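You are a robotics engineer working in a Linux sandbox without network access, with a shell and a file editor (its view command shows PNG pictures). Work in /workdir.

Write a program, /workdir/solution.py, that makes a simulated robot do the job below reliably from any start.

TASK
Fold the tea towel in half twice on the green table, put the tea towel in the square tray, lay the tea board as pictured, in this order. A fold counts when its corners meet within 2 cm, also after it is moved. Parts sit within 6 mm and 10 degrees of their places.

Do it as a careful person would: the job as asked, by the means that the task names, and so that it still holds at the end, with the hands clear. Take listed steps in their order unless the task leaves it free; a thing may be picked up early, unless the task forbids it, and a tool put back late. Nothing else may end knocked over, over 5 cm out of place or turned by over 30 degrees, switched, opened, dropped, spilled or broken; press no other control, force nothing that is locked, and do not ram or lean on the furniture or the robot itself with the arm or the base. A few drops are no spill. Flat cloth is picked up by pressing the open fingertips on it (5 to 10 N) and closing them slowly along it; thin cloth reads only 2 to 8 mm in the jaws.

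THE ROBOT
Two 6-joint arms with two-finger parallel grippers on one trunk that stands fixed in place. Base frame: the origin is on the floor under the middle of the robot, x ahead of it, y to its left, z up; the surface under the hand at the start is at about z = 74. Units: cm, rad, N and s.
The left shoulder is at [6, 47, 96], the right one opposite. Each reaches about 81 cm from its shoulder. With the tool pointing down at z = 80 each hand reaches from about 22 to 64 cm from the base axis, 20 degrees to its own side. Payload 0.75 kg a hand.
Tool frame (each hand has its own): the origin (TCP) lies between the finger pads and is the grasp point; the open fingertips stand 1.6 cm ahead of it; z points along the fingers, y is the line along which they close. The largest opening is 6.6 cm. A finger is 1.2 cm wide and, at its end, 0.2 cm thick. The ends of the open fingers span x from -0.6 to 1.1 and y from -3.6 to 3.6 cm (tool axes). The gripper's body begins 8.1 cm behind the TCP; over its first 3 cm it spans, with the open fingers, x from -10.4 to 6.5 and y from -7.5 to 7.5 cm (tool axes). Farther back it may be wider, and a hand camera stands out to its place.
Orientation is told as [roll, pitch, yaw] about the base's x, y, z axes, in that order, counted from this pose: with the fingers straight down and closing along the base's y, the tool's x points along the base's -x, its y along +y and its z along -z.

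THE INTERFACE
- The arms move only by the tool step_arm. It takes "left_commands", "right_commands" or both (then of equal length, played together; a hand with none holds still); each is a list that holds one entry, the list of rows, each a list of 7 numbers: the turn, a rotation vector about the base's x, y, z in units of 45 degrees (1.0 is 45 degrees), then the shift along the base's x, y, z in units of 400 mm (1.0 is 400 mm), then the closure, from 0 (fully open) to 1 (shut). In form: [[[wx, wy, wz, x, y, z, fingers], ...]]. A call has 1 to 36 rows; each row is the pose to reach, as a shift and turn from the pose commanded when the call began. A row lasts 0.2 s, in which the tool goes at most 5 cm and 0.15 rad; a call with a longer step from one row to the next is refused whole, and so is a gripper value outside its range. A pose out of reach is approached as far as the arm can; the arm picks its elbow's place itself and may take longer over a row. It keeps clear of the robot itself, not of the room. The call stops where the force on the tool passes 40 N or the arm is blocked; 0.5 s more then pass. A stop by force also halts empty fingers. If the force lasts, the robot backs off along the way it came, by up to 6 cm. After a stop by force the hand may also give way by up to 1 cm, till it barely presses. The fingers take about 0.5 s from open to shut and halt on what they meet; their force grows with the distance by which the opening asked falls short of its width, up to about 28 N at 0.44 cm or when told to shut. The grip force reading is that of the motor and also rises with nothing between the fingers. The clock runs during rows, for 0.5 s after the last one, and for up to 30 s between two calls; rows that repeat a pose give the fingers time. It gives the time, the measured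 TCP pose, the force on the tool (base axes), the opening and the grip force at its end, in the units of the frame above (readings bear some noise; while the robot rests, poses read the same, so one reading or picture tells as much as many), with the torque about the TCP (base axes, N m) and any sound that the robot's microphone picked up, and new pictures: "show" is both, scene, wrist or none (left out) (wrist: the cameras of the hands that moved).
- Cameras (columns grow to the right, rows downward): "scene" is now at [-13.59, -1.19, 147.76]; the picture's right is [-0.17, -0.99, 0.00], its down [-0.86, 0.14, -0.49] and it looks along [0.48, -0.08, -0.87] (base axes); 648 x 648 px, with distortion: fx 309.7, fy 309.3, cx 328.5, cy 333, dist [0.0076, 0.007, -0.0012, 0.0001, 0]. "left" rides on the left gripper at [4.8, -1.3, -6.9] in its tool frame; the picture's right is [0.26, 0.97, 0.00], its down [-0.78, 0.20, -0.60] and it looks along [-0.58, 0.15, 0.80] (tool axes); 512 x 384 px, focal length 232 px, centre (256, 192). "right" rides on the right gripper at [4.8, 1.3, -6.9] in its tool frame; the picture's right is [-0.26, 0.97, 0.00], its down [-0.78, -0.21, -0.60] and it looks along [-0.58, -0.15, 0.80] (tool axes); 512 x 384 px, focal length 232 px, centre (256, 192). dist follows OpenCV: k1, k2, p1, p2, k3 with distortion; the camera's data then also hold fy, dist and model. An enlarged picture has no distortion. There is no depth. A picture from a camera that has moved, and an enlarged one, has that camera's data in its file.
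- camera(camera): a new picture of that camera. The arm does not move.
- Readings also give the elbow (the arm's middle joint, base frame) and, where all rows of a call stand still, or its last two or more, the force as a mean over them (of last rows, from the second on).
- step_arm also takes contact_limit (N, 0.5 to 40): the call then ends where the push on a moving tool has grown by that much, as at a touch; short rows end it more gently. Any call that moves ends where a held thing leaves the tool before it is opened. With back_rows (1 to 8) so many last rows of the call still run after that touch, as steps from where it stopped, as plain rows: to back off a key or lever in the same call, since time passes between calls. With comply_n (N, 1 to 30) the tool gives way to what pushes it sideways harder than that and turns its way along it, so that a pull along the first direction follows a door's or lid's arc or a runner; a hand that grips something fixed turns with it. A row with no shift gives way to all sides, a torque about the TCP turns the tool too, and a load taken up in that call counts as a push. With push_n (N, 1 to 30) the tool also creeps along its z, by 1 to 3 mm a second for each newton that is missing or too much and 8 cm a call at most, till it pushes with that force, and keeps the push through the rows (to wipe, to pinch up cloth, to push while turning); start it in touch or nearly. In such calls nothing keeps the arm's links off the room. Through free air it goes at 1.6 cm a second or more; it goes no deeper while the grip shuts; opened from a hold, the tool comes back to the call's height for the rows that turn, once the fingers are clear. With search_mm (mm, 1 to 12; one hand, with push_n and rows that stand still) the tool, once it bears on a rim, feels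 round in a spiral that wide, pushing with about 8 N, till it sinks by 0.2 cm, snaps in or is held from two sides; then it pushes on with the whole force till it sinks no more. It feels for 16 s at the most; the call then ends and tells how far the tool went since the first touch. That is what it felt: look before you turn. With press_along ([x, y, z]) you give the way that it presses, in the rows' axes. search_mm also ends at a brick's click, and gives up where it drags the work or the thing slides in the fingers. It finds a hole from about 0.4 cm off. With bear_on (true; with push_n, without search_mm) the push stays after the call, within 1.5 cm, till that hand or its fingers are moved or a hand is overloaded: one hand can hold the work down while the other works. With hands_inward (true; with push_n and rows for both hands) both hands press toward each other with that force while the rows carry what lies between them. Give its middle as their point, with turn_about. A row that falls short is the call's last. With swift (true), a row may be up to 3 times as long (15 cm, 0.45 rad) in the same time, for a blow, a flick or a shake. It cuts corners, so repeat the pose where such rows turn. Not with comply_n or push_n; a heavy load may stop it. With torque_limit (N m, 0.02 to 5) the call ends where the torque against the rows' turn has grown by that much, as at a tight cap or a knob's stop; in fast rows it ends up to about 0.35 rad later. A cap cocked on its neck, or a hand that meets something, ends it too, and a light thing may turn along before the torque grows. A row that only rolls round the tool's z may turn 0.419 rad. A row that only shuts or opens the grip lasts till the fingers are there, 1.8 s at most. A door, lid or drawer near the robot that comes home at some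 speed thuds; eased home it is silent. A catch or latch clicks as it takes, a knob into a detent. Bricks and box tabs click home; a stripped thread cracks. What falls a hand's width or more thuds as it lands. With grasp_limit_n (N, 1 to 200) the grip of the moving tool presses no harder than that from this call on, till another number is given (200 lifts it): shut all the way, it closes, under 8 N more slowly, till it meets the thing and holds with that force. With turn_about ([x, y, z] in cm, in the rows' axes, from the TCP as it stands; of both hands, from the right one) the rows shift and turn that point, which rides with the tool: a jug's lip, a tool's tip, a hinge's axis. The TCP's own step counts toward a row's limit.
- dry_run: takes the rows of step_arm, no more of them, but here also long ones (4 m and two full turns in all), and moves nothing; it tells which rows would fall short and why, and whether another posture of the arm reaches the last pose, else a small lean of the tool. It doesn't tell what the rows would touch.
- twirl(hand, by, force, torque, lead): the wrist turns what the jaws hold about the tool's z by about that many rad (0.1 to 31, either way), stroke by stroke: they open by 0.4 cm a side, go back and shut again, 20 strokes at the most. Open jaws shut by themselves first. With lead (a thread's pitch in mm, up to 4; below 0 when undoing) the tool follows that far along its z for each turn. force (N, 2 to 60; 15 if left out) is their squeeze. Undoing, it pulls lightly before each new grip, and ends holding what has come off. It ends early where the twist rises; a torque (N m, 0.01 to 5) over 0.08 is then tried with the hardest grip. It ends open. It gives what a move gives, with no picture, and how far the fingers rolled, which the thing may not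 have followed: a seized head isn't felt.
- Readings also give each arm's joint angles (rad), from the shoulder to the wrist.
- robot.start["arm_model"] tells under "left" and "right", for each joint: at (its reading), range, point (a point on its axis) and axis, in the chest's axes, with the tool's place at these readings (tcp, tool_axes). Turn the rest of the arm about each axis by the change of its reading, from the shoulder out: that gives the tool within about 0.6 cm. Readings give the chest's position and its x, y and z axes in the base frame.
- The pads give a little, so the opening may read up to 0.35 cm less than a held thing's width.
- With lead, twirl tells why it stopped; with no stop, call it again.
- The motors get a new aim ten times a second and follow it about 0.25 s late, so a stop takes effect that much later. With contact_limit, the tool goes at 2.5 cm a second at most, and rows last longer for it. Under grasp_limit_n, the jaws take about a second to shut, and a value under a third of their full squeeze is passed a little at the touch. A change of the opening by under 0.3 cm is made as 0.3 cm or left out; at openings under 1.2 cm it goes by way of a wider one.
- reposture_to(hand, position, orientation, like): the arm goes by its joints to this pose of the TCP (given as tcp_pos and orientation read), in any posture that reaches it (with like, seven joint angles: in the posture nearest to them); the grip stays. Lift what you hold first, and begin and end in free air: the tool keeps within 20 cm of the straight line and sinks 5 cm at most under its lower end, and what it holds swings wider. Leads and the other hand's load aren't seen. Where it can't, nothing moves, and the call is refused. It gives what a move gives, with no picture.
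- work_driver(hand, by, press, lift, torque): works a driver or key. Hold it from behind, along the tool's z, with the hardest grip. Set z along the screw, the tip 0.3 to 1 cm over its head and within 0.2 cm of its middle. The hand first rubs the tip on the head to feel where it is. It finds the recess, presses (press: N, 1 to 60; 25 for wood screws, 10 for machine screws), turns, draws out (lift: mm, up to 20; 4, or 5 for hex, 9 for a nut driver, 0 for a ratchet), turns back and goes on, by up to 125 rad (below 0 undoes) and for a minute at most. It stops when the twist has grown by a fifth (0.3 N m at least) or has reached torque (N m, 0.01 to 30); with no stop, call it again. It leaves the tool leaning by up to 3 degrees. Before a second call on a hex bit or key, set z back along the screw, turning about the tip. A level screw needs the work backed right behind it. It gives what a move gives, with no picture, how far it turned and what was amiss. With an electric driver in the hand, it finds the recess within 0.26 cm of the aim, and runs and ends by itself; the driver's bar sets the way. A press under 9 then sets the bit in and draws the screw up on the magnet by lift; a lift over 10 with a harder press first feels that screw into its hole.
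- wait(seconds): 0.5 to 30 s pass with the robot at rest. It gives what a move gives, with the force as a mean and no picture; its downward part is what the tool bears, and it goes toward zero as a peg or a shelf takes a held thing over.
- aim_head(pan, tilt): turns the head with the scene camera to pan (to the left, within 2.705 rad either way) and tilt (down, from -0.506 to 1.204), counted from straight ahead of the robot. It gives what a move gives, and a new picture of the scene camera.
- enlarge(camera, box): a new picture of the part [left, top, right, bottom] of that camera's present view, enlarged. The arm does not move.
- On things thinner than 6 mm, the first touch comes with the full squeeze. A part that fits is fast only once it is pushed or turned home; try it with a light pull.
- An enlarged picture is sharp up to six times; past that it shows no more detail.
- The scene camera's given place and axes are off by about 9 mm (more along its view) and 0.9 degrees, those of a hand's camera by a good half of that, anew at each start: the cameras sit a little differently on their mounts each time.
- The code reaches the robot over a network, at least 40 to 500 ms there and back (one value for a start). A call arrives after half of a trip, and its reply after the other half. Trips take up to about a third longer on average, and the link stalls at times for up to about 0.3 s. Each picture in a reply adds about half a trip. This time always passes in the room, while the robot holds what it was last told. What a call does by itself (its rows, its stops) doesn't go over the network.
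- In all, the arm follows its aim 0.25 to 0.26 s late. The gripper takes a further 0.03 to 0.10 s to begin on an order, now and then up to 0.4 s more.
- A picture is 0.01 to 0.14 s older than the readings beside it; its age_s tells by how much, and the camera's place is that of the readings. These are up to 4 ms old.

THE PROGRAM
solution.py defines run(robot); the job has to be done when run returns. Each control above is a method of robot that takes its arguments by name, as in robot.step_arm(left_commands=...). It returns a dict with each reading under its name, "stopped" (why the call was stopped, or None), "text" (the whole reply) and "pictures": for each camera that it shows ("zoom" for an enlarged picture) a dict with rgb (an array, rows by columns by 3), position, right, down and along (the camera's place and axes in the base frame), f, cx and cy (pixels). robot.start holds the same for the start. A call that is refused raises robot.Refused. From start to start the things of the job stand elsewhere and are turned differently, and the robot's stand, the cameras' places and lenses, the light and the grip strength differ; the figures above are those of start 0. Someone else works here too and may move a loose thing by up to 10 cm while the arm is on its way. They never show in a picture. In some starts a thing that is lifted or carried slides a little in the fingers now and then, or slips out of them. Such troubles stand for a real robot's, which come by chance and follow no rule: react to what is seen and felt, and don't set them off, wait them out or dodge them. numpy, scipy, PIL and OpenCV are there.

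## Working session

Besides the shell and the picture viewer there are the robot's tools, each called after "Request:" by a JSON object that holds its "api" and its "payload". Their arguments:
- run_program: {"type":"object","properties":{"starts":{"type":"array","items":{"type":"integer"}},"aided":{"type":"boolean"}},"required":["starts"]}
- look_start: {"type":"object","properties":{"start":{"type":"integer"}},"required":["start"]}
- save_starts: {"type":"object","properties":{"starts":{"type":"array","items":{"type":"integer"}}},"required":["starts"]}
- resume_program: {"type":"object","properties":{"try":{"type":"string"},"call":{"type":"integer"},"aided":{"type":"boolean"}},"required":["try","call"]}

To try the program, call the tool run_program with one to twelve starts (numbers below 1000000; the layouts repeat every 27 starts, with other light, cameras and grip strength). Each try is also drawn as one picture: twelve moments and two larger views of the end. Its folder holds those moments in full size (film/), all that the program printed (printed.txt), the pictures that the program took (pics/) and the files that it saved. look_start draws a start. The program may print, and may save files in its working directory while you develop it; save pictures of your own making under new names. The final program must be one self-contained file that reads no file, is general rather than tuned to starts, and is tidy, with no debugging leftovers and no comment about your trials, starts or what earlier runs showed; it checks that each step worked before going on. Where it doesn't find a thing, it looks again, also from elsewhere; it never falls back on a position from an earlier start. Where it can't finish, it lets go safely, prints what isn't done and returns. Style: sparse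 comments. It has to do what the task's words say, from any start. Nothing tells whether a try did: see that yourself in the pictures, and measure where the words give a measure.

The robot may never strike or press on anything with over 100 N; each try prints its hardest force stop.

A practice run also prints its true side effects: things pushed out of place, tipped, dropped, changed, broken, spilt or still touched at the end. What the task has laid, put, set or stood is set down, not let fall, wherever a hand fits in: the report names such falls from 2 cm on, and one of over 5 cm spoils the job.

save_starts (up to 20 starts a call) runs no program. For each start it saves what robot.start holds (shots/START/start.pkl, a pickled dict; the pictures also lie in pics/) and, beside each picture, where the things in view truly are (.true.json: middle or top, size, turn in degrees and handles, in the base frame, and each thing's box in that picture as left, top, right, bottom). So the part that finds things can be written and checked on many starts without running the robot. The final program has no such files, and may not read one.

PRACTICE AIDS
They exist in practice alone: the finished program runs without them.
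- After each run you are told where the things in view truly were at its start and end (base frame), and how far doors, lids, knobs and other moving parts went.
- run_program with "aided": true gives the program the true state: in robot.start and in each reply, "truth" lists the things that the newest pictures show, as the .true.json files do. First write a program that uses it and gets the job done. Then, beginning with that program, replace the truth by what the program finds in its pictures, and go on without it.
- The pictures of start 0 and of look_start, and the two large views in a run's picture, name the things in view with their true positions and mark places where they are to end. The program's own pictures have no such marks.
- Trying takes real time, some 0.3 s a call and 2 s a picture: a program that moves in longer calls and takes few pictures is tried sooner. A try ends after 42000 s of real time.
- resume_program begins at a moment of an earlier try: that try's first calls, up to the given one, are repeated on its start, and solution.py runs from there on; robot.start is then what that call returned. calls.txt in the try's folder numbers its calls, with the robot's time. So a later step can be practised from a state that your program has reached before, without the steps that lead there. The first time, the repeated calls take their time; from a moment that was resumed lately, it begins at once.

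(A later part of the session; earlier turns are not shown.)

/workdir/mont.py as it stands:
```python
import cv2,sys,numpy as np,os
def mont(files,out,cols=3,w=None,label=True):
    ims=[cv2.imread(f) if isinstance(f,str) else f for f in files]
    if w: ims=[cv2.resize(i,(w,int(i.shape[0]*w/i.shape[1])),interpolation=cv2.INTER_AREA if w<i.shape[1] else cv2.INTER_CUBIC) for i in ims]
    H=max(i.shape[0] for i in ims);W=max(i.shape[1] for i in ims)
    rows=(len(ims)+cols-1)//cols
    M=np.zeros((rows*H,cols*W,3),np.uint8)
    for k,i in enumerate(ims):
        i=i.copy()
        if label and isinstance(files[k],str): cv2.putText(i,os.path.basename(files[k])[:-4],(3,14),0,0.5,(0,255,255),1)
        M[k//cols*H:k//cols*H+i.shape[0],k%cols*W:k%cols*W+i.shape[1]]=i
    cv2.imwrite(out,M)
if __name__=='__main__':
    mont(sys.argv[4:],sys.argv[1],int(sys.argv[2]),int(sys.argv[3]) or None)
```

```bash
cd /workdir; cat exp/tl.py exp/dev.py; cat build.sh last.sh
```

```text
import os
def slot():
    for k in range(20):
        try: os.mkdir(f'/workdir/slots/{k}'); log('SLOT',k,time.strftime('%X')); return k
        except FileExistsError: pass
def tcp(point,axes): return point-TIP*axes[:,2]
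def tips(rig,h): p,a=rig.pose(h); return p+TIP*a[:,2]
def easy_axes(hand,point,yaw,least=0):
    for lean in np.arange(least,1.0,0.04):
        a=tool(yaw,lean,yaw)
        if norm(tcp(point,a)-HAND_LENGTH*a[:,2]-SHOULDER[hand])<58: break
    return a
def tell(rig,tag,grips):
    for h in grips: log(f'   #{rig.robot.n}',tag,h,tips(rig,h)-at(grips[h][0],TABLE),'tilt %.1f'%np.degrees(rig.axes(h)[2,1]),rig.reading[h+'_ft_force'],rig.opening(h),'t',rig.robot.t,'rt',round(time.time()-_t0))
DOWN=dict(press_along=[0,0,-1])
def pinch(rig,grips,width=3.5,push=6,fly=True,shift={},rows=4):
    if fly: rig.move({h:[(at(rig.position(h),max(rig.position(h)[2],CRUISE)),None,None),(tcp(at(xy,TABLE+10),a),a,width),(tcp(at(xy,TABLE+3.5),a),a,width)] for h,(xy,a) in grips.items()})
    rig.move({h:[(tcp(at(xy,TABLE+2),a),a,width)] for h,(xy,a) in grips.items()},rows=2)
    rig.move({h:[(tcp(at(xy,TABLE+.7),a),a,width)] for h,(xy,a) in grips.items()},rows=2)
    tell(rig,'hover',grips)
    rig.move({h:[(None,None,None)] for h in grips},rows=5,push_n=push,**DOWN); tell(rig,'push',grips)
    rig.move({h:[(rig.position(h)+at(shift.get(h,[0,0]),0.),None,0.)] for h in grips},rows=rows,push_n=push,grasp_limit_n=200,**DOWN); tell(rig,'shut',grips)
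def steer(rig,paths,axes,**k):
    return rig.move({h:[(tcp(p,axes[h]),axes[h],None) for p in P] for h,P in paths.items()},**k)
def release(rig,hands,w=2.5,shift={}):
    rig.move({h:[(rig.position(h)+at(shift.get(h,[0,0]),0.),None,w)] for h in hands},rows=3)
    rig.move({h:[(rig.position(h)+5*UP,None,None)] for h in hands},rows=2)
def unpinch(rig,hands,w,push=2):
    rig.move({h:[(None,None,None)] for h in hands},rows=3,push_n=push,**DOWN)
    rig.move({h:[(None,None,w)] for h in hands},rows=3,push_n=push,**DOWN)
    rig.move({h:[(rig.position(h)+5*UP,None,None)] for h in hands},rows=2)
def fold1(rig,scene,x0=29.5,yc=-1):
    c=np.array([40,yc]); S={'left':1,'right':-1}; C=towel_truth(rig); C={'left':C[0,:2],'right':C[1,:2]}
    ix,iy,yaw,lean,w=2.0,1.4,80,0.45,3.0
    A={h:tool(-s*np.radians(yaw),lean,-s*np.radians(yaw)) for h,s in S.items()}
    G={h:(C[h]+[ix,-s*iy],A[h]) for h,s in S.items()}
    inward=w/2*np.cos(np.radians(yaw)); sh={h:np.array([0,-s*inward]) for h,s in S.items()}
    pinch(rig,G,w,shift=sh)
    half=28.5/2-iy-inward-.15; L=26
    P=lambda h,x,z:np.array([x0+x,yc+S[h]*half,TABLE+z])
    steer(rig,{h:[tips(rig,h)+[1,0,4],P(h,12,20),P(h,12,L+5),P(h,-2,L+5),P(h,-2,L+5),P(h,-2,L+5)] for h in S},A,speed=2.5); snap(rig,[x0,-1],'hang',22,TABLE+15)
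    steer(rig,{h:[P(h,x,z) for x,z in((-2,L+1.5),(2,L-1.5),(9,L-6),(17,L-13))] for h in S},A,speed=2); snap(rig,c,'half')
    B=towel_truth(rig); B={'left':B[3,:2],'right':B[2,:2]}; mid=(B['left']+B['right'])/2; v=unit(B['left']-B['right']); u=np.array([v[1],-v[0]])
    end=ix
    Q=lambda h,x,z:at(mid+x*u+S[h]*half*v,TABLE+z)
    steer(rig,{h:[Q(h,x,z) for x,z in((12,8),(7,4),(end+1,1.8),(end,.6))] for h in S},A,speed=1.5); snap(rig,c,'over')
    unpinch(rig,S,w); rig.park(); snap(rig,c,'fold1')
def fold2(rig,scene,w=3.5,inset=2.4):
    c=np.array([40,-1.]); h='right'; C=towel_truth(rig); r=(C[1]+C[2])[:2]/2; l=(C[0]+C[3])[:2]/2; v=unit(l-r); u=np.array([v[1],-v[0]])
    xy=r+6.8*u+inset*v; yaw=angle_of(u); a=tool(yaw); pinch(rig,{h:(xy,a)},w); snap(rig,tips(rig,h),'grip2',7,cam=h)
    P=lambda y,z:at(r+6.8*u+y*v,TABLE+z); L=26
    steer(rig,{h:[P(3,4),P(12,20),P(12,L+5),P(3,L+5),P(3,L+5),P(3,L+5)]},{h:a},speed=2.5); snap(rig,P(3,0),'hang2',20,TABLE+15)
    steer(rig,{h:[P(5+y,z) for y,z in((-2,L+1.5),(2,L-1.5),(9,L-6),(17,L-13))]},{h:a},speed=2); snap(rig,c,'half2')
    C=towel_truth(rig); b=(C[0]+C[3])[:2]/2
    Q=lambda y,z:at(b+6.8*u+y*v,TABLE+z)
    steer(rig,{h:[Q(y,z) for y,z in((12,8),(7,4),(inset+1,2),(inset,.8))]},{h:a},speed=1.5); snap(rig,c,'over2')
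    unpinch(rig,[h],w); rig.park(); snap(rig,c,'fold2')
def edge_pinch(rig,h,edge,inward,w,inside,tilt,push,still=1.,lean=0.,rows=6):
    """edge: xy on the edge; inward: unit; inner finger this far inside; still=1 keeps it in place"""
    yaw=angle_of(inward)+np.pi/2; yaw=bearing(h,edge)+wrap(2*(yaw-bearing(h,edge)))/2
    a=turn(np.radians(tilt)*np.cross(at(inward,0.),UP))@easy_axes(h,at(edge,TABLE),yaw,lean)
    xy=edge+(inside-w/2)*inward
    pinch(rig,{h:(xy,a)},w,push,shift={h:still*w/2*inward},rows=rows); return a
def fold2(rig,scene,direct=False,w=4.,inside=3.):
    c=np.array([40,-1.]); h='right'; C=towel_truth(rig); r=(C[1]+C[2])[:2]/2; l=(C[0]+C[3])[:2]/2; v=unit(l-r); u=np.array([v[1],-v[0]])
    a=edge_pinch(rig,h,r+6.8*u,v,w,inside,2,8)
    P=lambda y,z:at(r+6.8*u+y*v,TABLE+z); L=25
    if direct:
        D=norm(l-r)
        steer(rig,{h:[P(4,3),P(8,8),P(D/2,11)]},{h:a},speed=2); snap(rig,c,'half2')
        steer(rig,{h:[P(D-8,8),P(D-4,4),P(D-2.5,1.5)]},{h:a},speed=1.5); snap(rig,c,'over2')
        rig.go(h,rig.position(h)+at(v*1.5,0.),None,w,rows=4); snap(rig,c,'open2')
    else:
        steer(rig,{h:[P(4,4),P(14,20),P(14,L+5),P(3,L+5),P(3,L+5),P(3,L+5)]},{h:a},speed=2.5); snap(rig,P(3,0),'hang2',20,TABLE+15)
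        steer(rig,{h:[P(5+y,z) for y,z in((-2,L+1.5),(2,L-1.5),(9,L-6),(17,L-13))]},{h:a},speed=2); snap(rig,c,'half2')
        C=towel_truth(rig); b=(C[0]+C[3])[:2]/2
        Q=lambda y,z:at(b+6.8*u+y*v,TABLE+z)
        steer(rig,{h:[Q(y,z) for y,z in((12,8),(7,4),(inside+1,2),(inside,.9))]},{h:a},speed=1.5); snap(rig,c,'over2')
        rig.go(h,rig.position(h)-at(v*w/2,0.),None,w,rows=4); snap(rig,c,'open2')
    rig.go(h,rig.position(h)+5*UP); rig.park(); snap(rig,c,'fold2'); return v,u
def to_tray(rig,scene,edge,inward,w=5,inside=3.6):
    h='left'; a=edge_pinch(rig,h,edge,inward,w,inside,3,8); T=tips(rig,h); snap(rig,T,'grip4',8,cam=h)
    steer(rig,{h:[T+at(inward,3.),T+at(4*inward,10.),T+at(4*inward,18.)]},{h:a},speed=2); snap(rig,T,'up4',14,TABLE+10)
    t=scene.tray[:2]; Q=lambda s,z:at(t-s*inward,TRAY_FLOOR+z)
    steer(rig,{h:[Q(-7.5,17),Q(-7.5,17),Q(-7.5,12),Q(-4,9),Q(1,4),Q(7.2-inside,1.2)]},{h:a},speed=2); snap(rig,t,'in',16)
    rig.go(h,rig.position(h)-at(inward*w/2,0.),None,w,rows=4); rig.go(h,rig.position(h)+8*UP); rig.park(); snap(rig,t,'tray',14)


import pickle, time, sys
np.set_printoptions(linewidth=200,suppress=True,precision=2)
_log=open('log.txt','w'); _t0=time.time()
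def log(*a): print(*a,file=_log,flush=True)
class Spy:
    def __init__(s,robot): s._r=robot; s.start=robot.start; s.Refused=robot.Refused; s.n=0; s.truth={}; s.t=0; s._note(robot.start)
    def _note(s,r):
        s.t=r.get('time_s',s.t)
        if r.get('truth'):
            s.things=r['truth']; s.truth.update({t['name']:t for t in r['truth']})
    def __getattr__(s,k):
        f=getattr(s._r,k)
        def g(**kw):
            r=f(**kw); s.n+=1; s._note(r)
            if r.get('stopped'): log('   [call',s.n,'stopped]',r['stopped'][:90])
            return r
        return g
def say(rig,h,tag=''):
    l=rig.reading; p,R=rig.pose(h)
    log(f'#{rig.robot.n} t={rig.robot.t} rt={time.time()-_t0:.0f}',tag,h,p,lean_and_yaw(h,p,R),'F',l[h+'_ft_force'],'open',l[h+'_opening'],l[h+'_grip_force'])
_adj=adjust
def adjust(rig,s,b):
    b,m=_adj(rig,s,b); log('adjust',b,[c[0][0] for c in s],m); return b,m
def dump_cal(rig,board,**kw):
    pickle.dump(dict(errors=rig.errors,head=rig.head_errors,board=board,mount=rig.mount,lens=rig.lens['scene'].__dict__,**kw),open('calib.pkl','wb'))
import functools, traceback
def trace(cls,*names):
    for name in names:
        def wrapit(f,name=name):
            @functools.wraps(f)
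            def g(self,*a,**k):
                def sh(x):
                    if isinstance(x,Thing): return f'{x.kind.name}{x.foot}y{x.yaw:.2f}p{x.proof:.2f}'
                    if isinstance(x,Kind): return x.name
                    if isinstance(x,Plan): return f'<{x.hand} c{x.cost:.1f} l{np.degrees(x.lean):.0f} {np.degrees(x.taking):.0f}>{np.degrees(x.setting):.0f}>'
                    if isinstance(x,np.ndarray): return str(x) if x.size<9 else '.'
                    if isinstance(x,(tuple,list)): return '('+','.join(map(sh,x))+')'
                    if callable(x): return 'f'
                    if isinstance(x,float): return f'{x:.2f}'
                    return str(x)[:60]
                rb=self.rig.robot; pre=' '.join(map(sh,a)); n0=rb.n
                r=f(self,*a,**k)
                log(f'#{n0}-{rb.n} t={rb.t} rt={time.time()-_t0:.0f} {name} {pre} -> {sh(r)}')
                return r
            return g
        setattr(cls,name,wrapit(getattr(cls,name)))
def begin(robot):
    robot=Spy(robot); rig=Rig(robot); rig.park(); rig.aim_head(-0.08,0.87); pano=rig.raw_panorama(); board=calibrate(rig,pano)
    scene=Scene(rig,board,rig.calibrated('scene',pano)); dump_cal(rig,board,pano=pano.__dict__)
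    log('scene',board,scene.tray,[(t.kind.name,t.foot[:2],round(t.proof,2)) for t in scene.loose])
    b=robot.truth.get('bamboo tea board'); robot.gauge=np.array(b['centre'][:2])-board[:2] if b else np.zeros(2); log('gauge',robot.gauge)
    return robot,rig,scene
KN={'cup stand':'cup stand','cup':'celadon cup','pot':'small clay pot','infuser':'steel infuser','lid':'clay lid'}
def true_of(rig,scene,kind,foot):
    T=[t for t in getattr(rig.robot,'things',[]) if t['name']==KN[kind.name]]
    if not T: return None
    t=min(T,key=lambda t:norm(np.array(t['centre'][:2])-foot[:2]))
    return np.r_[np.array(t['centre'][:2])-rig.robot.gauge,t['foot_top_z'][0]],t.get('tilt')
def watch_porter():
    trace(Porter,'approach','take','carry','lay','set_aside','search')
    for name in ('observe','in_hand'):
        def w(f,name=name):
            def g(self,hand,a,*b):
                r=f(self,hand,a,*b); kind=a if b else a.kind; exp=b[0] if b else a.foot; got=r if b else (r.foot if r else None)
                t=true_of(self.rig,self.scene,kind,exp)
                log(f'   #{self.rig.robot.n} {name} {kind.name} exp',exp,'seen-exp',None if got is None else got-exp,'true-exp',t and t[0]-exp,'tilt',t and t[1],'' if b or not r else f'proof {r.proof:.2f} yaw {r.yaw:.2f}','open',self.rig.opening(hand))
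                return r
            return g
        setattr(Porter,name,w(getattr(Porter,name)))
    def wg(f):
        def g(self,hand,position=None,axes=None,opening=None,**k):
            r=f(self,hand,position,axes,opening,**k)
            if position is not None: log('      go',position,'err',self.position(hand)-position)
            return r
        return g
    Rig.go=wg(Rig.go)
def final_report(rig,scene):
    rig.park(); rig.look('scene',at(scene.board,TABLE),22); T=rig.robot.things
    b=[t for t in T if 'tea board' in t['name']][0]; B=np.array([*b['centre'][:2],np.radians(b['yaw'])])
    for t in T:
        if t['name'] in KN.values():
            p=(np.array(t['centre'][:2])-B[:2])@rz(B[2])[:2,:2]; R=np.vstack([POT_RING,STAND_RINGS]); d=(p-R)[np.argmin(norm(p-R))]
            log('FINAL',t['name'],d,'off %.2f'%norm(d),t['foot_top_z'],'tilt',t['tilt'],'yaw',t['yaw']-b['yaw'] if 'pot' in t['name'] else '')
def save_state(rig,scene,name='state',**kw):
    d=dict(rig={k:v for k,v in rig.__dict__.items() if k not in('robot','reading','lens')},lens={k:dict(rgb=v.rgb,f=v.f,centre=v.centre,position=v.position,axes=v.axes) for k,v in rig.lens.items()},
      scene={k:v for k,v in scene.__dict__.items() if k not in('rig','view','loose','laid')},loose=[(KINDS.index(t.kind),t.foot,t.yaw,t.proof) for t in scene.loose],laid=[(KINDS.index(t.kind),t.foot,t.yaw,t.proof) for t in scene.laid],gauge=rig.robot.gauge,n=rig.robot.n,**kw)
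    rig.reading=rig.robot.wait(seconds=0.5); d['n']=rig.robot.n
    pickle.dump(d,open(name+'.pkl','wb')); log('STATE',name,'call',rig.robot.n,'t',rig.robot.t)
def load_state(robot,path):
    d=pickle.load(open(path,'rb')); robot=Spy(robot); robot.n=d['n']; robot.gauge=d['gauge']
    rig=Rig.__new__(Rig); rig.__dict__.update(d['rig']); rig.robot=robot; rig.reading=robot.start; rig.lens={k:View(**v) for k,v in d['lens'].items()}
    scene=Scene.__new__(Scene); scene.__dict__.update(d['scene']); scene.rig=rig
    scene.loose,scene.laid=[[Thing(KINDS[k],f,y,p) for k,f,y,p in d[n]] for n in('loose','laid')]
    return robot,rig,scene
def towel_truth(rig):
    t=rig.robot.truth['tea towel']; return np.array(t['own_corners'])-at(rig.robot.gauge,0.)
def snap(rig,c,tag='',margin=21,z=TABLE,cam='scene'):
    v=rig.look(cam,at(c,z),margin); t=rig.robot.truth.get('tea towel',{})
    cv2.imwrite(f's{rig.robot.n:03d}_{tag}.png',v.rgb[...,::-1]); pickle.dump(dict(f=v.f,centre=v.centre,position=v.position,axes=v.axes,green=v.green,corners=towel_truth(rig)),open(f's{rig.robot.n:03d}_{tag}.pkl','wb'))
    log(f'#{rig.robot.n} t={rig.robot.t} rt={time.time()-_t0:.0f} SNAP {tag}',np.round(towel_truth(rig),1).tolist(),'open',t.get('lies_open'),'top',t.get('top_z'),'jaws',[rig.opening(h) for h in HANDS]); return v
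#!/bin/bash
# build.sh            -> final; build.sh exp/eN.py -> with dev hooks
cd /workdir
if [ -z "$1" ]; then cat src/*.py > solution.py; else cat src/*.py exp/dev.py "$@" > solution.py; fi
python3 -c "import ast;ast.parse(open('solution.py').read())"
#!/bin/bash
cd /workdir; date; r=$(ls -d runs/* | tail -1); echo $r; cut -c1-170 $r/log.txt | grep -v hover;  python3 mont.py pics/a.png ${1:-5} ${2:-340} $(ls $r/s*.png | grep -v _start.png)
```

```bash
cd /workdir; cat src/d_scene.py src/e_porter.py
```

```text
# ---------------------------------------------------------------- what stands where

TRAY_SIZE = np.array([21.5, 21.5])
TRAY_FLOOR, TRAY_RIM, BOARD_RIM = TABLE + 0.5, TABLE + 3.0, TABLE + 2.2
SQUARE = np.array([[1.0, 1.0], [-1.0, 1.0], [-1.0, -1.0], [1.0, -1.0]]) / 2
FOLDING_SIZE = np.array([36.0, 33.0])
MAP = Grid(*WORK_AREA, 0.4)


def within(place, size, xy):
    return np.all(np.abs((xy[..., :2] - place[:2]) @ rz(place[2])[:2, :2]) <= size / 2, -1)


def enclosing_box(points):
    """Place (x, y, yaw) and size of the least rectangle round some points, with its shorter side first."""
    centre, size, degrees = cv2.minAreaRect(np.float32(points))
    return np.append(centre, np.radians(degrees + 90 * (size[0] > size[1]))), np.sort(size)


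def wooden_box(view, size):
    grid = Grid(*WORK_AREA, 0.15)
    wood = grown(shrunk(grid.rectify(view, view.tones["wood"], TABLE + 1.3) > 0.5, 1), 1)
    labels, _ = ndimage.label(grown(wood, 3))
    for label in np.flatnonzero(np.bincount(labels[wood]) * grid.step ** 2 > 100):
        place, sides = enclosing_box(grid.outline(wood & (labels == label)))
        if np.all((sides > size - 1.5) & (sides < size + 3.5)):
            return place
    return None


def towel_patch(view, grid, others):
    """The cells that the towel covers: its checks, and the white between them."""
    cloth, blue, navy, lit = (grid.rectify(view, view.tones[tone] * ~others, TABLE + 0.3) > 0.5
                              for tone in ("cloth", "blue", "navy", "lit"))
    checked = np.min([grid.ring_mean(mask, 0, 4.5) for mask in (navy, blue & ~navy & lit, cloth & ~blue)], 0)
    if checked.max() < 0.07:
        return np.zeros(grid.shape, bool)
    speck = 0.25 / grid.step
    near = grid.distance_to(grown(shrunk(blue, speck), speck)) < 2.2
    labels, _ = ndimage.label(near & shrunk(grown(cloth, speck), speck))
    totals = np.bincount(labels[checked > checked.max() / 2])
    return ndimage.binary_fill_holes(labels == 1 + np.argmax(totals[1:]))


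class Scene:
    """The board, the tray, the tea things, the towel and whatever else is in the way, as last seen."""

    def __init__(self, rig, board, view):
        self.rig, self.board, self.tray = rig, board, None
        self.board_box = wooden_box(view, BOARD_SIZE)
        self.loose, self.laid = [], []
        self.study(view)

    def survey(self):
        self.rig.park()
        self.study(self.rig.calibrated("scene", self.rig.raw_panorama()))

    def study(self, view):
        self.view = view
        self.follow_board(wooden_box(view, BOARD_SIZE))
        tray = wooden_box(view, TRAY_SIZE)
        self.tray = self.tray if tray is None else tray
        if self.tray is None:
            raise Trouble("the tray is not in sight")
        self.loose = []
        known = self.spot(view, *WORK_AREA)
        self.towel = towel_patch(view, MAP, known)
        for place, size, top in ((self.board, BOARD_SIZE, BOARD_RIM), (self.tray, TRAY_SIZE, TRAY_RIM)):
            box = on_board(place, SQUARE * (size + 0.6))
            known |= fill_hull(np.zeros(known.shape, np.uint8), view.project(np.r_[at(box, TABLE), at(box, top)])) > 0
        self.map_clutter(view, known)

    def follow_board(self, box):
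        if box is None or self.board_box is None:
            return
        turned = wrap(2 * (box[2] - self.board_box[2])) / 2
        if norm(box[:2] - self.board_box[:2]) > 0.4 or abs(turned) > 0.03:
            motion = np.append(box[:2], turned)
            for thing in self.laid:
                thing.foot = on_board(motion, thing.foot - at(self.board_box, 0.0))
                thing.yaw += turned
            self.board = np.append(on_board(motion, self.board[:2] - self.board_box[:2]), self.board[2] + turned)
            self.board_box = box

    def missing(self, kind):
        return kind.count - sum(thing.kind is kind for thing in self.loose + self.laid)

    def spot(self, view, low, high):
        """Add the things that a view shows and that are not known yet; gives the pixels of all known ones."""
        known = np.zeros(view.rgb.shape[:2], bool)
        for thing in self.laid + self.loose:
            known |= silhouette(view, thing) > 0
        found = [thing for kind in KINDS if self.missing(kind) for thing in find(view, kind, low, high, TABLE)]
        for thing in found:
            thing.proof -= 0.15 * (thing.kind is LID)
        for thing in sorted(found, key=lambda thing: -thing.proof):
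            pixels = silhouette(view, thing) > 0
            if thing.proof > 0.6 and self.missing(thing.kind) and known[pixels].mean() < 0.5:
                rim = thing.kind.rims[0][1]
                raised = at(view.on_plane(view.project(thing.foot + rim * UP), DECK + rim), DECK)
                if within(self.board, BOARD_SIZE, raised):
                    thing.foot = raised
                self.loose.append(thing)
                known |= pixels
        return grown(known, 3)

    def map_clutter(self, view, known):
        """The table's extent, and the heights of unknown things as far as their silhouettes allow."""
        green = shrunk(MAP.rectify(view, view.tones["green"] * view.tones["lit"], TABLE) > 0.5, 2)
        labels, _ = ndimage.label(green)
        green &= np.bincount(labels[green], minlength=labels.max() + 1)[labels] > 300
        top = np.argwhere(grown(green, 2) | within(self.board, BOARD_SIZE, MAP.xy))[:, ::-1]
        self.ground = fill_hull(np.zeros(MAP.shape, np.uint8), top) > 0
        strange = np.float32(grown(shrunk((view.tones["green"] == 0) & ~known, 2), 2))
        column = shrunk(self.ground, 3) & (MAP.rectify(view, view.tones["seen"], TABLE) > 0.5)
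        rise = np.zeros(MAP.shape)
        for height in np.arange(0.3, 16):
            column &= MAP.rectify(view, 1 - strange, TABLE + height) < 0.5
            rise += column
        self.clutter = TABLE + np.where(grown(self.towel, 2), 0, np.where(rise > 15, 30, np.minimum(rise, 8)))

    def floor(self, xy):
        if within(self.board, BOARD_SIZE, xy):
            return DECK
        return TRAY_FLOOR if within(self.tray, TRAY_SIZE, xy) else TABLE

    def heights(self, without=(), towel=4.0):
        heights = np.maximum(self.clutter, TABLE + self.towel * np.minimum(0.5 + MAP.distance_to(~self.towel), towel))
        for place, size, rim, floor in ((self.board, BOARD_SIZE, BOARD_RIM, DECK),
                                        (self.tray, TRAY_SIZE, TRAY_RIM, TRAY_FLOOR)):
            level = np.where(within(place, size - 1.8, MAP.xy), floor, rim)
            heights = np.maximum(heights, level * within(place, size, MAP.xy))
        for thing in self.loose + self.laid:
            if thing not in without:
                heights = np.maximum(heights, np.maximum(body_heights(thing), limb_heights(thing)))
        return heights

    def folding_place(self):
        """The middle of the patch of table that suits both hands best and needs the least clearing."""
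        window = tuple(int(side / MAP.step) | 1 for side in FOLDING_SIZE[::-1])
        blocked = (self.heights(self.loose, towel=0) > TABLE) | ~self.ground
        cost = 300 * (1 - cv2.blur(np.float32(~blocked), window, borderType=cv2.BORDER_CONSTANT))
        cost += 0.2 * np.abs(MAP.xy[..., 0] - 44) + 0.1 * np.abs(MAP.xy[..., 1])
        for thing in self.loose:
            cost += 0.5 * within(at(thing.foot, 0.0), FOLDING_SIZE + 2 * thing.kind.span, MAP.xy)
        return MAP.peak(-cv2.GaussianBlur(cost, (0, 0), 1.5))


def body_heights(thing):
    radii, heights = np.array(thing.kind.outline[::-1]).T
    widest = np.argmax(radii) + 1
    distance = norm(MAP.xy - thing.foot[:2])
    return (thing.foot[2] + np.interp(distance, radii[:widest], heights[:widest])) * (distance < radii.max())


def limb_heights(thing):
    limbs = thing.kind is POT and within(np.append(thing.foot[:2], thing.yaw), np.array([13.0, 1.2]), MAP.xy)
    return (thing.foot[2] + 5.3) * limbs * np.ones(MAP.shape)


# ---------------------------------------------------------------- planning grasps and ways

LEANS = np.radians([0, 10, 20, 30, 38, 45, 50, 55, 60])
YAWS = np.radians(np.arange(0, 360, 10))


@cache
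def gripper_points(opening):
    """Points on the gripper's hull in tool axes, each with how far it lies behind the fingertips."""
    points = [[x, side * (opening / 2 + y), TIP - back] for back in (0, 0.7, 1.4, 2.2, 3.5, 5, 6.5, 8) for side in (1, -1)
              for x in (-0.6 - 0.1 * back, 0, 0.6 + 0.22 * back) for y in (0, 0.3 + 0.33 * back)]
    points += [[x, y, -6.4] for x in (3.0, 6.5) for y in (-3.5, 0, 3.5)]
    points += [[x, y, z] for x in np.linspace(-10.4, 6.5, 7) for y in np.linspace(-7.5, 7.5, 6) for z in (-8.1, -12)]
    points += [[x, y, -19] for x in (-5, 0, 5) for y in (-4, 0, 4)]
    return np.array(points), np.minimum(TIP - np.array(points)[:, 2], 9)


class Room:
    """Tells how far the gripper stays from a map of heights."""

    def __init__(self, heights):
        self.levels = TABLE + np.r_[np.arange(0, 10, 0.25), 20]
        self.gaps = np.stack([MAP.distance_to(heights > level + 0.01) for level in self.levels]) - MAP.step / 2

    def spare(self, position, axes, opening):
        points, back = gripper_points(opening)
        points = position + points @ axes.T
        level = np.searchsorted(self.levels, points[:, 2] + 0.05 - 0.1 * back) - 1
        gaps = self.gaps[(np.maximum(level, 0), *MAP.index(points))]
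        return np.where((level < 0) & (back > 2), -1, gaps - 0.08 * back).min()


def grasp_pose(thing, lean, yaw):
    kind, axes = thing.kind, tool(yaw, lean, yaw)
    height = kind.grip + (0.1 if kind is POT else 0.3) * np.sin(lean)
    return thing.foot + height * UP + (kind.depth - TIP) * axes[:, 2], axes


def grasp_costs(hand, thing, room):
    """What each grasp costs, by lean and by yaw from the thing's own; infinite if blocked or out of reach."""
    costs = np.full((len(LEANS), len(YAWS)), np.inf)
    distance = norm((thing.foot - SHOULDER[hand])[:2])
    off = np.abs(wrap(thing.yaw + YAWS - bearing(hand, thing.foot)))
    for row, lean in enumerate(LEANS):
        near_enough = np.hypot(distance - 22 * np.sin(lean) * np.cos(off), 20 * np.sin(lean) * np.sin(off)) < 60
        for column in np.flatnonzero(near_enough & (off < (1.5 if row else 2.7))):
            position, axes = grasp_pose(thing, lean, thing.yaw + YAWS[column])
            spare = room.spare(position, axes, thing.kind.jaws())
            effort = strain(hand, position, axes) if spare > 0.1 else 1
            if effort < 1:
                costs[row, column] = 1.5 * effort ** 2 + 3 * max(0, 1 - spare) + 0.15 * off[column]
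    return costs + LEANS[:, None] * (1.5 if thing.kind in (CUP, INFUSER, LID) else 2.5)


@dataclass
class Plan:
    cost: float
    hand: str
    lean: float
    taking: float   # the hand's yaw from the thing's own, where it is taken and where it is set down
    setting: float


def best_plan(kind, taking, setting):
    """Join the grasp costs of both hands at two places. The pot keeps its yaw in the hand."""
    plans = []
    for hand in HANDS:
        if kind is POT:
            total = taking[hand] + setting[hand]
            row, first = np.unravel_index(np.argmin(total), total.shape)
            last = first
        else:
            total = taking[hand].min(1) + setting[hand].min(1)
            row = np.argmin(total)
            first, last = np.argmin(taking[hand][row]), np.argmin(setting[hand][row])
        plans.append(Plan(total.min(), hand, LEANS[row], YAWS[first], YAWS[last]))
    return min(plans, key=lambda plan: plan.cost)


def shortest_way(cost, start, end):
    """The cheapest way over the map, smoothed, in steps of about 1 cm."""
    cost = cost[::2, ::2]
    node = np.arange(cost.size).reshape(cost.shape)
    pairs = [(node[:-1], node[1:]), (node[:, :-1], node[:, 1:]), (node[:-1, :-1], node[1:, 1:]),
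             (node[:-1, 1:], node[1:, :-1])]
    a, b = (np.concatenate([pair[k].ravel() for pair in pairs]) for k in (0, 1))
    xy = MAP.xy[::2, ::2].reshape(-1, 2)
    graph = coo_matrix((norm(xy[a] - xy[b]) * (cost.flat[a] + cost.flat[b]), (a, b)), shape=(cost.size,) * 2)
    first, last = (np.argmin(norm(xy - point[:2])) for point in (start, end))
    onward = dijkstra(graph, directed=False, indices=last, return_predecessors=True)[1]
    nodes = [first]
    while nodes[-1] != last:
        nodes.append(onward[nodes[-1]])
    way = np.vstack([start[:2], xy[nodes][1:-1], end[:2]])
    straight = np.linspace(way[0], way[-1], len(way))
    way[1:-1] = (straight + ndimage.gaussian_filter1d(way - straight, 1.5, axis=0))[1:-1]
    return way


def carry_route(scene, thing, place, plan):
    """Waypoints that keep a held thing low, round what stands in the way where that is possible."""
    hand, kind = plan.hand, thing.kind
    heights = scene.heights([thing], towel=6.5).astype(np.float32)
    tall = heights > TABLE + 20
    heights[tall] = TABLE
    radius = norm(MAP.xy - SHOULDER[hand][:2])
    ends = [norm((end.foot - SHOULDER[hand])[:2]) for end in (thing, place)]
    awkward = np.maximum(radius - max(*ends, 55), 0) + np.maximum(min(*ends, 27 + 20 * np.sin(plan.lean)) - radius, 0)
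    rise = cv2.dilate(heights, disc((kind.span + 2.4) / MAP.step)) - TABLE
    awkward += 3 * np.maximum(13 - MAP.distance_to(tall), 0) + 2 * ~shrunk(scene.ground, 6)
    way = shortest_way(1 + 0.3 * rise ** 2 + 5 * awkward, thing.foot, place.foot)
    offs = [wrap(end.yaw + yaw - bearing(hand, end.foot)) for end, yaw in ((thing, plan.taking), (place, plan.setting))]
    count = int(max(len(way) / 3.2, abs(offs[1] - offs[0]) / 0.1)) + 2
    way = np.stack([np.interp(np.linspace(0, len(way) - 1, count), np.arange(len(way)), v) for v in way.T], 1)
    padded = cv2.dilate(heights, disc(1.2 / MAP.step))
    body = np.vstack([at(radius * CIRCLE[::4], 0.0) for radius in np.arange(0.1, kind.radius + 0.2, 0.7)])
    poses, needs = [], []
    for xy, off in zip(way, np.linspace(*offs, count)):
        yaw = bearing(hand, xy) + off
        position, axes = grasp_pose(Thing(kind, at(xy, 0.0)), plan.lean, yaw)
        points = [at(xy, 0.0) + body, position + gripper_points(kind.width)[0] @ axes.T]
        for limb in POT_LIMBS if kind is POT else ():
            points.append(at(xy + limb[:, :1] * heading(yaw - plan.taking), limb[:, 1] - 0.8))
        points = np.vstack(points)
        poses.append((position, axes))
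        needs.append(np.max(padded[MAP.index(points)] - points[:, 2]) + 1.7)
    needs = ndimage.maximum_filter1d(needs, 3)
    needs = np.max([need - 2.5 * np.abs(np.arange(count) - k) for k, need in enumerate(needs)], 0)
    return [(position + need * UP, axes, None) for (position, axes), need in zip(poses, needs)]
```

```bash
cd /workdir; cat src/f_hands.py; cat src/c_things.py
```

```text
# ---------------------------------------------------------------- moving the tea things

CRUISE = TABLE + 13.5
LOOK_BACK = 6.5


def other(hand):
    return HANDS[1 - HANDS.index(hand)]


class Porter:
    """Picks up the tea things and sets them down."""

    def __init__(self, rig, scene):
        self.rig, self.scene = rig, scene

    def options(self, thing, place, room=None):
        """Grasp costs for a thing as if it stood at a place."""
        under = [laid for laid in self.scene.laid if norm((laid.foot - place.foot)[:2]) < 1.5]
        room = room or Room(self.scene.heights([thing, *under]))
        return {hand: grasp_costs(hand, place, room) for hand in HANDS}

    def free_spots(self, thing, cost, count):
        """The best places for a thing on the bare table, by a map of costs."""
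        span = thing.kind.span
        gap = MAP.distance_to(self.scene.heights([thing]) > TABLE) - span
        cost = cost + 4 * np.maximum(2.6 - gap, 0) ** 2
        cost[(gap < 1.4) | (MAP.distance_to(~self.scene.ground) < thing.kind.radius + 2.8)] = np.inf
        for _ in range(count):
            if cost.min() == np.inf:
                return
            xy = MAP.peak(-cost)
            yield Thing(thing.kind, at(xy, TABLE), thing.yaw)
            cost[norm(MAP.xy - xy) < 3.5] = np.inf

    def stepping_stones(self, thing, taking, setting):
        """Stops on the table on the way to a place, each with the cost of the whole way and the plan to get there."""
        room = Room(self.scene.heights([thing]))
        takers = [hand for hand in HANDS if np.isfinite(taking[hand]).any()]
        if not takers:
            return
        far = [np.min([norm(MAP.xy - SHOULDER[hand][:2]) for hand in hands], 0) for hands in (takers, ["right"])]
        cost = sum(np.abs(np.clip(reach, 40, 54) - reach) for reach in far) + 0.05 * norm(MAP.xy - thing.foot[:2])
        for spot in self.free_spots(thing, cost, 10):
            there = self.options(thing, spot, room)
            for steps in range(0, len(YAWS), 2) if thing.kind is POT else [0]:
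                turned = {hand: np.roll(costs, -steps, 1) for hand, costs in there.items()}
                first, second = best_plan(thing.kind, taking, turned), best_plan(thing.kind, turned, setting)
                stop = Thing(thing.kind, spot.foot, spot.yaw + YAWS[steps])
                yield first.cost + second.cost + 0.03 * norm(spot.foot - thing.foot) + 1.0, stop, first

    def workable(self, thing, place, plan):
        return plan.cost < np.inf and all(strain(plan.hand, position, axes) < 1.1
                                          for position, axes, _ in carry_route(self.scene, thing, place, plan))

    def next_leg(self, thing, place):
        """Where a thing goes next on its way to a place, and by which plan; None if there is no way."""
        taking, setting = self.options(thing, thing), self.options(thing, place)
        direct = best_plan(thing.kind, taking, setting)
        if direct.cost < 3.5 and self.workable(thing, place, direct):
            return place, direct
        legs = [(direct.cost, place, direct), *self.stepping_stones(thing, taking, setting)]
        for cost, stop, plan in sorted(legs, key=lambda leg: leg[0])[:60]:
            if cost < np.inf and self.workable(thing, stop, plan):
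                return stop, plan
        return None

    def fly(self, hand, position, axes, opening):
        """Bring an empty hand to a pose from above, with the other hand out of the way."""
        rig = self.rig
        if norm(rig.position(other(hand)) - PARK[other(hand)]) > 5:
            rig.park([other(hand)])
        here, top = rig.position(hand), max(CRUISE, position[2] + 1.5)
        way = [(at(here, top), None, None)] if here[2] < top - 1 else []
        rig.move({hand: way + [(at(position, top), axes, opening), (position, None, None)]})

    def observe(self, hand, thing):
        """A thing as the hand's camera sees it near where it should be, or None."""
        kind = thing.kind
        view = self.rig.look(hand, thing.foot + kind.rims[0][1] * UP, kind.span + 1.5)
        foot, proof = fit_rims(view, kind, thing.foot, 1.2)
        return Thing(kind, foot, pot_yaw(view, foot) if kind is POT else 0.0, proof) if proof > 0.55 else None

    def approach(self, hand, position, axes, back, entry, tolerance):
        """Come to a pose against the direction back, lined up before the last stretch, the entry."""
        rig = self.rig
        for attempt in range(3):
            for gap in (1.3, 0.7, 0.3):
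                if rig.go(hand, position + (entry + gap) * back, axes, rows=2, speed=2.0):
                    return False
                error = rig.position(hand) - position - (entry + gap) * back
                lined_up = norm(np.cross(error, back)) < tolerance * (1 + attempt / 2 + (gap < 0.5) / 2)
                if lined_up and gap < 1 and abs(error @ back) < 0.25:
                    break
            if lined_up:
                break
            rig.go(hand, position + (entry + 2.2) * back, axes)
        else:
            return False
        for gap in (entry / 2, 0.0) if entry > 2 else (0.0,):
            if rig.go(hand, position + gap * back, axes, rows=2, speed=0.7):
                return False
        if (rig.position(hand) - position) @ back > 0.15:
            rig.go(hand, position, axes)
        return abs((rig.position(hand) - position) @ back) < 0.45

    def let_go(self, hand, kind):
        position, axes = self.rig.pose(hand)
        self.rig.move({hand: [(None, None, kind.jaws(0.6))] * 2 + [
            (position - 2 * axes[:, 2], None, None), (position - LOOK_BACK * axes[:, 2], None, kind.jaws())]}, rows=2)

    def holds(self, hand, kind):
        return -0.75 < self.rig.opening(hand) - kind.width < 0.45

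    def take(self, thing, plan):
        rig, hand, kind = self.rig, plan.hand, thing.kind
        yaw = thing.yaw + plan.taking
        position, axes = grasp_pose(thing, plan.lean, yaw)
        self.fly(hand, position - LOOK_BACK * axes[:, 2], axes, kind.jaws())
        seen = self.observe(hand, thing)
        if seen is None:
            return False
        thing.foot = seen.foot
        position, axes = grasp_pose(thing, plan.lean, yaw)
        entry = kind.height - kind.grip + kind.depth + kind.radius * np.sin(plan.lean) / 2
        if self.approach(hand, position, axes, -axes[:, 2], entry, 0.2):
            rig.move({hand: [(None, None, kind.width + 1.0 if kind is POT else 0.0)] * 2}, grasp_limit_n=20)
            if self.holds(hand, kind):
                return True
        self.let_go(hand, kind)
        return False

    def in_hand(self, hand, kind, foot):
        """Where a held thing's foot really is, given where it should be."""
        view = self.rig.look(hand, foot + kind.rims[0][1] * UP, kind.rims[0][0] + 1.0)
        seen, proof = fit_rims(view, kind, foot, 0.7)
        return seen if proof > 0.4 else foot

    def carry(self, thing, place, plan):
        """Take a thing to a place. Tells whether it was seen there in the end; the scene is kept up to date."""
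        rig, hand, kind = self.rig, plan.hand, thing.kind
        if not self.take(thing, plan):
            return False
        position, axes = rig.pose(hand)
        offset = axes.T @ (thing.foot - position) * [1, 0, 1]
        seated = place.foot[2] > TABLE
        entry, drop = kind.sink * seated, 0.6 * (kind is INFUSER and seated)
        route = carry_route(self.scene, thing, place, plan)
        goal, axes = grasp_pose(place, plan.lean, place.yaw + plan.setting)
        hover = goal + (entry + 2.2) * UP
        route += [(at(hover, max(hover[2] + 0.8, route[-1][0][2])), None, None), (hover, None, None)]
        done = not rig.move({hand: route[:1] + route}, speed=3.4) and self.holds(hand, kind)
        if done:
            if seated:
                position, held = rig.pose(hand)
                offset = held.T @ (self.in_hand(hand, kind, position + held @ offset) - position)
            goal = place.foot + drop * UP - axes @ offset
            done = self.approach(hand, goal, axes, UP, entry - drop, 0.12 if seated else 0.6)
        self.let_go(hand, kind)
        seen = self.observe(hand, place) if done else None
        if seen is not None:
            thing.foot, thing.yaw = seen.foot, seen.yaw
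        return seen is not None

    def bring(self, thing, place):
        """Carry a thing to a place, by stops on the table if need be."""
        for _ in range(4):
            leg = self.next_leg(thing, place)
            if leg is None or not self.carry(thing, *leg):
                return False
            if leg[0] is place:
                return True
        return False

    def ease(self, thing):
        return min(costs.min() for costs in self.options(thing, thing).values())

    def set_aside(self, thing, keep_out):
        """Move a thing to a free spot of the table outside an area."""
        taking, room = self.options(thing, thing), Room(self.scene.heights([thing]))
        takers = [hand for hand in HANDS if np.isfinite(taking[hand]).any()]
        if not takers:
            return False
        reach = np.min([norm(MAP.xy - SHOULDER[hand][:2]) for hand in takers], 0)
        margin = MAP.distance_to(keep_out) - thing.kind.span
        cost = np.abs(np.clip(reach, 28, 56) - reach) + 0.05 * norm(MAP.xy - thing.foot[:2]) + np.maximum(4 - margin, 0)
        legs = []
        for rank, spot in enumerate(self.free_spots(thing, np.where(margin > 0.5, cost, np.inf), 10)):
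            plan = best_plan(thing.kind, taking, self.options(thing, spot, room))
            legs.append((plan.cost + 0.3 * rank, spot, plan))
        for _, spot, plan in sorted(legs, key=lambda leg: leg[0]):
            if self.workable(thing, spot, plan):
                return self.carry(thing, spot, plan)
        return False

    def make_way(self, thing):
        """Move the nearest neighbour that can be taken away from a thing that cannot."""
        for neighbour in sorted(self.scene.loose, key=lambda near: norm(near.foot - thing.foot))[1:4]:
            if self.ease(neighbour) < np.inf:
                return self.set_aside(neighbour, norm(MAP.xy - thing.foot[:2]) < 13)
        return False

    def clear(self, area):
        """Take the tea things off an area of the table."""
        for _ in range(16):
            gap = MAP.distance_to(area)
            inside = [thing for thing in self.scene.loose if gap[MAP.index(thing.foot)] < thing.kind.span - 0.3]
            if not inside:
                return
            thing = min(inside, key=self.ease)
            if self.ease(thing) < np.inf:
                self.set_aside(thing, area)
            elif not self.make_way(thing):
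                return
            self.scene.survey()

    def search(self):
        """Look over the table with the hands' cameras for things that the head does not see."""
        for hand, side in (("right", -1), ("left", 1)):
            for x, y in ((30, 22), (30, 52), (48, 50), (48, 20), (36, 0)):
                if not any(self.scene.missing(kind) for kind in KINDS):
                    return
                position = np.array([x, side * y, TABLE + 27])
                self.fly(hand, position, facing(position, at([x + 18, side * y], TABLE), 0.65, 0.0), JAW)
                view = self.rig.calibrated(hand, self.rig.raw_look(hand, position - 27 * UP, 60))
                self.scene.spot(view, [x - 5, side * y - 22], [x + 38, side * y + 22])

    def lay(self, kind, place_now):
        """Put a thing of a kind in its place on the board, and see that it sits there."""
        scene = self.scene
        for _ in range(7):
            scene.survey()
            if not any(thing.kind is kind for thing in scene.loose):
                self.search()
            place = place_now()
            choice = [(self.ease(thing) + 0.03 * norm(thing.foot - place.foot), thing)
                      for thing in scene.loose if thing.kind is kind]
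            if not choice:
                continue
            cost, thing = min(choice, key=lambda entry: entry[0])
            if cost == np.inf:
                self.make_way(thing)
                continue
            for slack in (1.0, 1.3, 1.6):
                if not self.bring(thing, place):
                    break
                if norm((thing.foot - place.foot)[:2]) < 0.25 * slack and abs(wrap(thing.yaw - place.yaw)) < 0.08 * slack:
                    scene.loose.remove(thing)
                    scene.laid.append(thing)
                    return thing
        raise Trouble(f"a {kind.name} could not be put in its place")

    def lay_board(self):
        scene = self.scene
        rings = sorted(STAND_RINGS, key=lambda ring: -norm(on_board(scene.board, ring) - SHOULDER["right"][:2]))
        stands = [self.lay(STAND, lambda: Thing(STAND, at(on_board(scene.board, ring), DECK))) for ring in rings]
        for stand in stands:
            self.lay(CUP, lambda: Thing(CUP, stand.foot + 0.8 * UP))
        pot = self.lay(POT, lambda: Thing(POT, at(on_board(scene.board, POT_RING), DECK), scene.board[2]))
        self.lay(INFUSER, lambda: Thing(INFUSER, pot.foot + 2.25 * UP))
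        self.lay(LID, lambda: Thing(LID, pot.foot + 5.3 * UP))


# ---------------------------------------------------------------- finding the tea things

@dataclass(frozen=True)
class Kind:
    name: str
    count: int
    outline: tuple  # as (radius, height)
    rims: tuple     # circular edges, as (radius, height)
    face: str       # the tone inside the first rim
    grip: float     # height at which the fingers hold it
    depth: float    # how far the fingertips go past that
    width: float    # between the fingers there
    sink: float     # how deep it sits in its place

    @property
    def radius(self):
        return max(radius for radius, _ in self.outline)

    @property
    def height(self):
        return self.outline[-1][1]

    @property
    def span(self):
        return 6.6 if self is POT else self.radius

    def jaws(self, clearance=1.2):
        """The opening that leaves the fingers clear of it; the pot is held from inside its mouth."""
        return 0.6 if self is POT else min(JAW, self.width + 2 * clearance)


STAND = Kind("cup stand", 3, ((2.85, 0), (2.85, 1.15)), ((2.85, 1.15), (1.83, 1.15)), "clay",
             grip=0.85, depth=0.4, width=5.7, sink=0.3)
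CUP = Kind("cup", 3, ((1.55, 0), (2.45, 1.5), (2.7, 4.0)), ((2.7, 4.0), (2.42, 4.0)), "white",
           grip=3.6, depth=1.4, width=5.4, sink=0.4)
POT = Kind("pot", 1, ((2.5, 0), (3.25, 1.2), (3.4, 2.5), (3.15, 3.6), (2.35, 5.6)), ((2.05, 5.6),), "dark clay",
           grip=5.6, depth=1.3, width=2.2, sink=0.3)
INFUSER = Kind("infuser", 1, ((1.75, 0), (2.4, 3.55)), ((2.4, 3.55), (1.54, 3.55)), "steel",
               grip=3.45, depth=0.8, width=4.8, sink=3.35)
LID = Kind("lid", 1, ((1.4, 0), (2.5, 0.5), (2.5, 0.7), (0.7, 3.0)), ((2.5, 0.7),), "clay",
           grip=2.4, depth=0.65, width=1.4, sink=0.5)
KINDS = (POT, CUP, INFUSER, STAND, LID)
# The centre lines of the pot's handle and spout, as (distance from the axis toward the handle, height, radius).
POT_LIMBS = (np.array([[3.0, 4.35, 0.4], [4.1, 4.55, 0.4], [5.1, 4.75, 0.4], [5.9, 4.3, 0.4], [6.15, 3.3, 0.4],
                       [5.9, 2.4, 0.4], [5.1, 1.95, 0.4], [3.4, 1.65, 0.4]]),
             np.array([[-3.4, 2.7, 0.8], [-4.6, 3.2, 0.65], [-5.2, 4.2, 0.45], [-5.55, 5.0, 0.35]]))
CIRCLE = heading(np.linspace(0, 2 * np.pi, 72, endpoint=False))


@dataclass(eq=False)
class Thing:
    kind: Kind
    foot: np.ndarray
    yaw: float = 0.0
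    proof: float = 0.0


def fill_hull(mask, pixels, value=1):
    hull = cv2.convexHull(np.round(np.reshape(pixels, (-1, 2))).astype(np.int32))
    cv2.fillConvexPoly(mask, hull, value)
    return mask


def silhouette(view, thing):
    mask = np.zeros(view.rgb.shape[:2], np.uint8)
    fill_hull(mask, view.project(thing.foot + np.vstack([at(r * CIRCLE, z) for r, z in thing.kind.outline])))
    for limb in POT_LIMBS if thing.kind is POT else ():
        points = thing.foot + at(limb[:, :1] * heading(thing.yaw), limb[:, 1])
        discs = view.project(points)[:, None] + (limb[:, 2] * view.pixels_per_cm(points))[:, None, None] * CIRCLE
        for k in range(len(limb) - 1):
            fill_hull(mask, discs[k:k + 2])
    return mask


def fit_rims(view, kind, guess, reach):
    """The foot near a guess at which a kind's rims show best, and the share of them that shows."""
    step, n = 0.04, int(reach / 0.04)
    half = n + int(kind.rims[0][0] / step) + 3
    grid = Grid(guess[:2] - half * step, guess[:2] + (half + 0.5) * step, step)
    pixel = 1 / step / view.pixels_per_cm(guess)
    blur = max(0.7, 0.6 * pixel)
    plane = cv2.GaussianBlur(grid.rectify(view, view.levels, guess[2] + kind.rims[0][1]), (0, 0), blur)
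    dx, dy = (slope * np.float32(np.hypot(blur, 1.2 * pixel)) for slope in np.gradient(plane, axis=(0, 1)))
    xx, xy, yy = (dx * dx).sum(-1), (dx * dy).sum(-1), (dy * dy).sum(-1)
    votes = []
    for radius, _ in kind.rims:
        for c, s in CIRCLE.tolist():
            i, j = round(half - n + radius * c / step), round(half - n + radius * s / step)
            window = np.s_[i:i + 2 * n + 1, j:j + 2 * n + 1]
            across = np.abs(c * c * xx[window] + 2 * c * s * xy[window] + s * s * yy[window])
            edge = np.maximum(np.sqrt(across) - 2 * np.sqrt(np.abs(xx[window] + yy[window] - across)), 0)
            votes.append(edge / (edge + 0.08))
    score = cv2.GaussianBlur(np.mean(votes, 0), (0, 0), 1.0)
    i, j = np.unravel_index(np.argmax(score), score.shape)
    return guess + [(i - n) * step, (j - n) * step, 0], np.mean(np.array(votes)[:, i, j] > 0.25)


def pot_yaw(view, foot):
    pixel, pad = view.project(foot + 3 * UP), 9 * view.pixels_per_cm(foot)
    (left, top), (right, bottom) = np.maximum(pixel - pad, 0).astype(int), (pixel + pad).astype(int)
    part = View(view.rgb[top:bottom, left:right], view.f, view.centre - [left, top], view.position, view.axes)
    red, light, blue = np.moveaxis(view.levels[top:bottom, left:right], -1, 0)
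    worth = np.clip((red + blue - 2 * light - 0.22) / 0.15, -1, 1) * (red - light > 0.2) - (red - light < 0.1)

    def best(yaws):
        return max(yaws, key=lambda yaw: (worth * silhouette(part, Thing(POT, foot, yaw))).sum())

    return best(best(np.radians(np.arange(0, 360, 5))) + np.radians(np.arange(-4, 5)))


def find(view, kind, low, high, floor):
    """Things of a kind that stand at a height within a box, the best shown first."""
    grid = Grid(np.subtract(low, 4), np.add(high, 4), 0.2)
    edge, height = kind.rims[0]
    face = grid.rectify(view, view.tones[kind.face], floor + height)
    match = grid.ring_mean(face, 0, edge - 0.25) - 0.65 * grid.ring_mean(face, edge + 0.3, edge + 1.0)
    match = cv2.GaussianBlur(match, (0, 0), 1.5) * np.all((grid.xy >= low) & (grid.xy <= high), -1)
    found = []
    for _ in range(15):
        if match.max() < 0.4:
            break
        guess = at(grid.peak(match), floor)
        match[norm(grid.xy - guess[:2]) < 3.0] = 0
        foot, proof = fit_rims(view, kind, guess, 0.8)
        if proof > 0.4:
            found.append(Thing(kind, foot, pot_yaw(view, foot) if kind is POT else 0.0, proof))
    return sorted(found, key=lambda thing: -thing.proof)
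```

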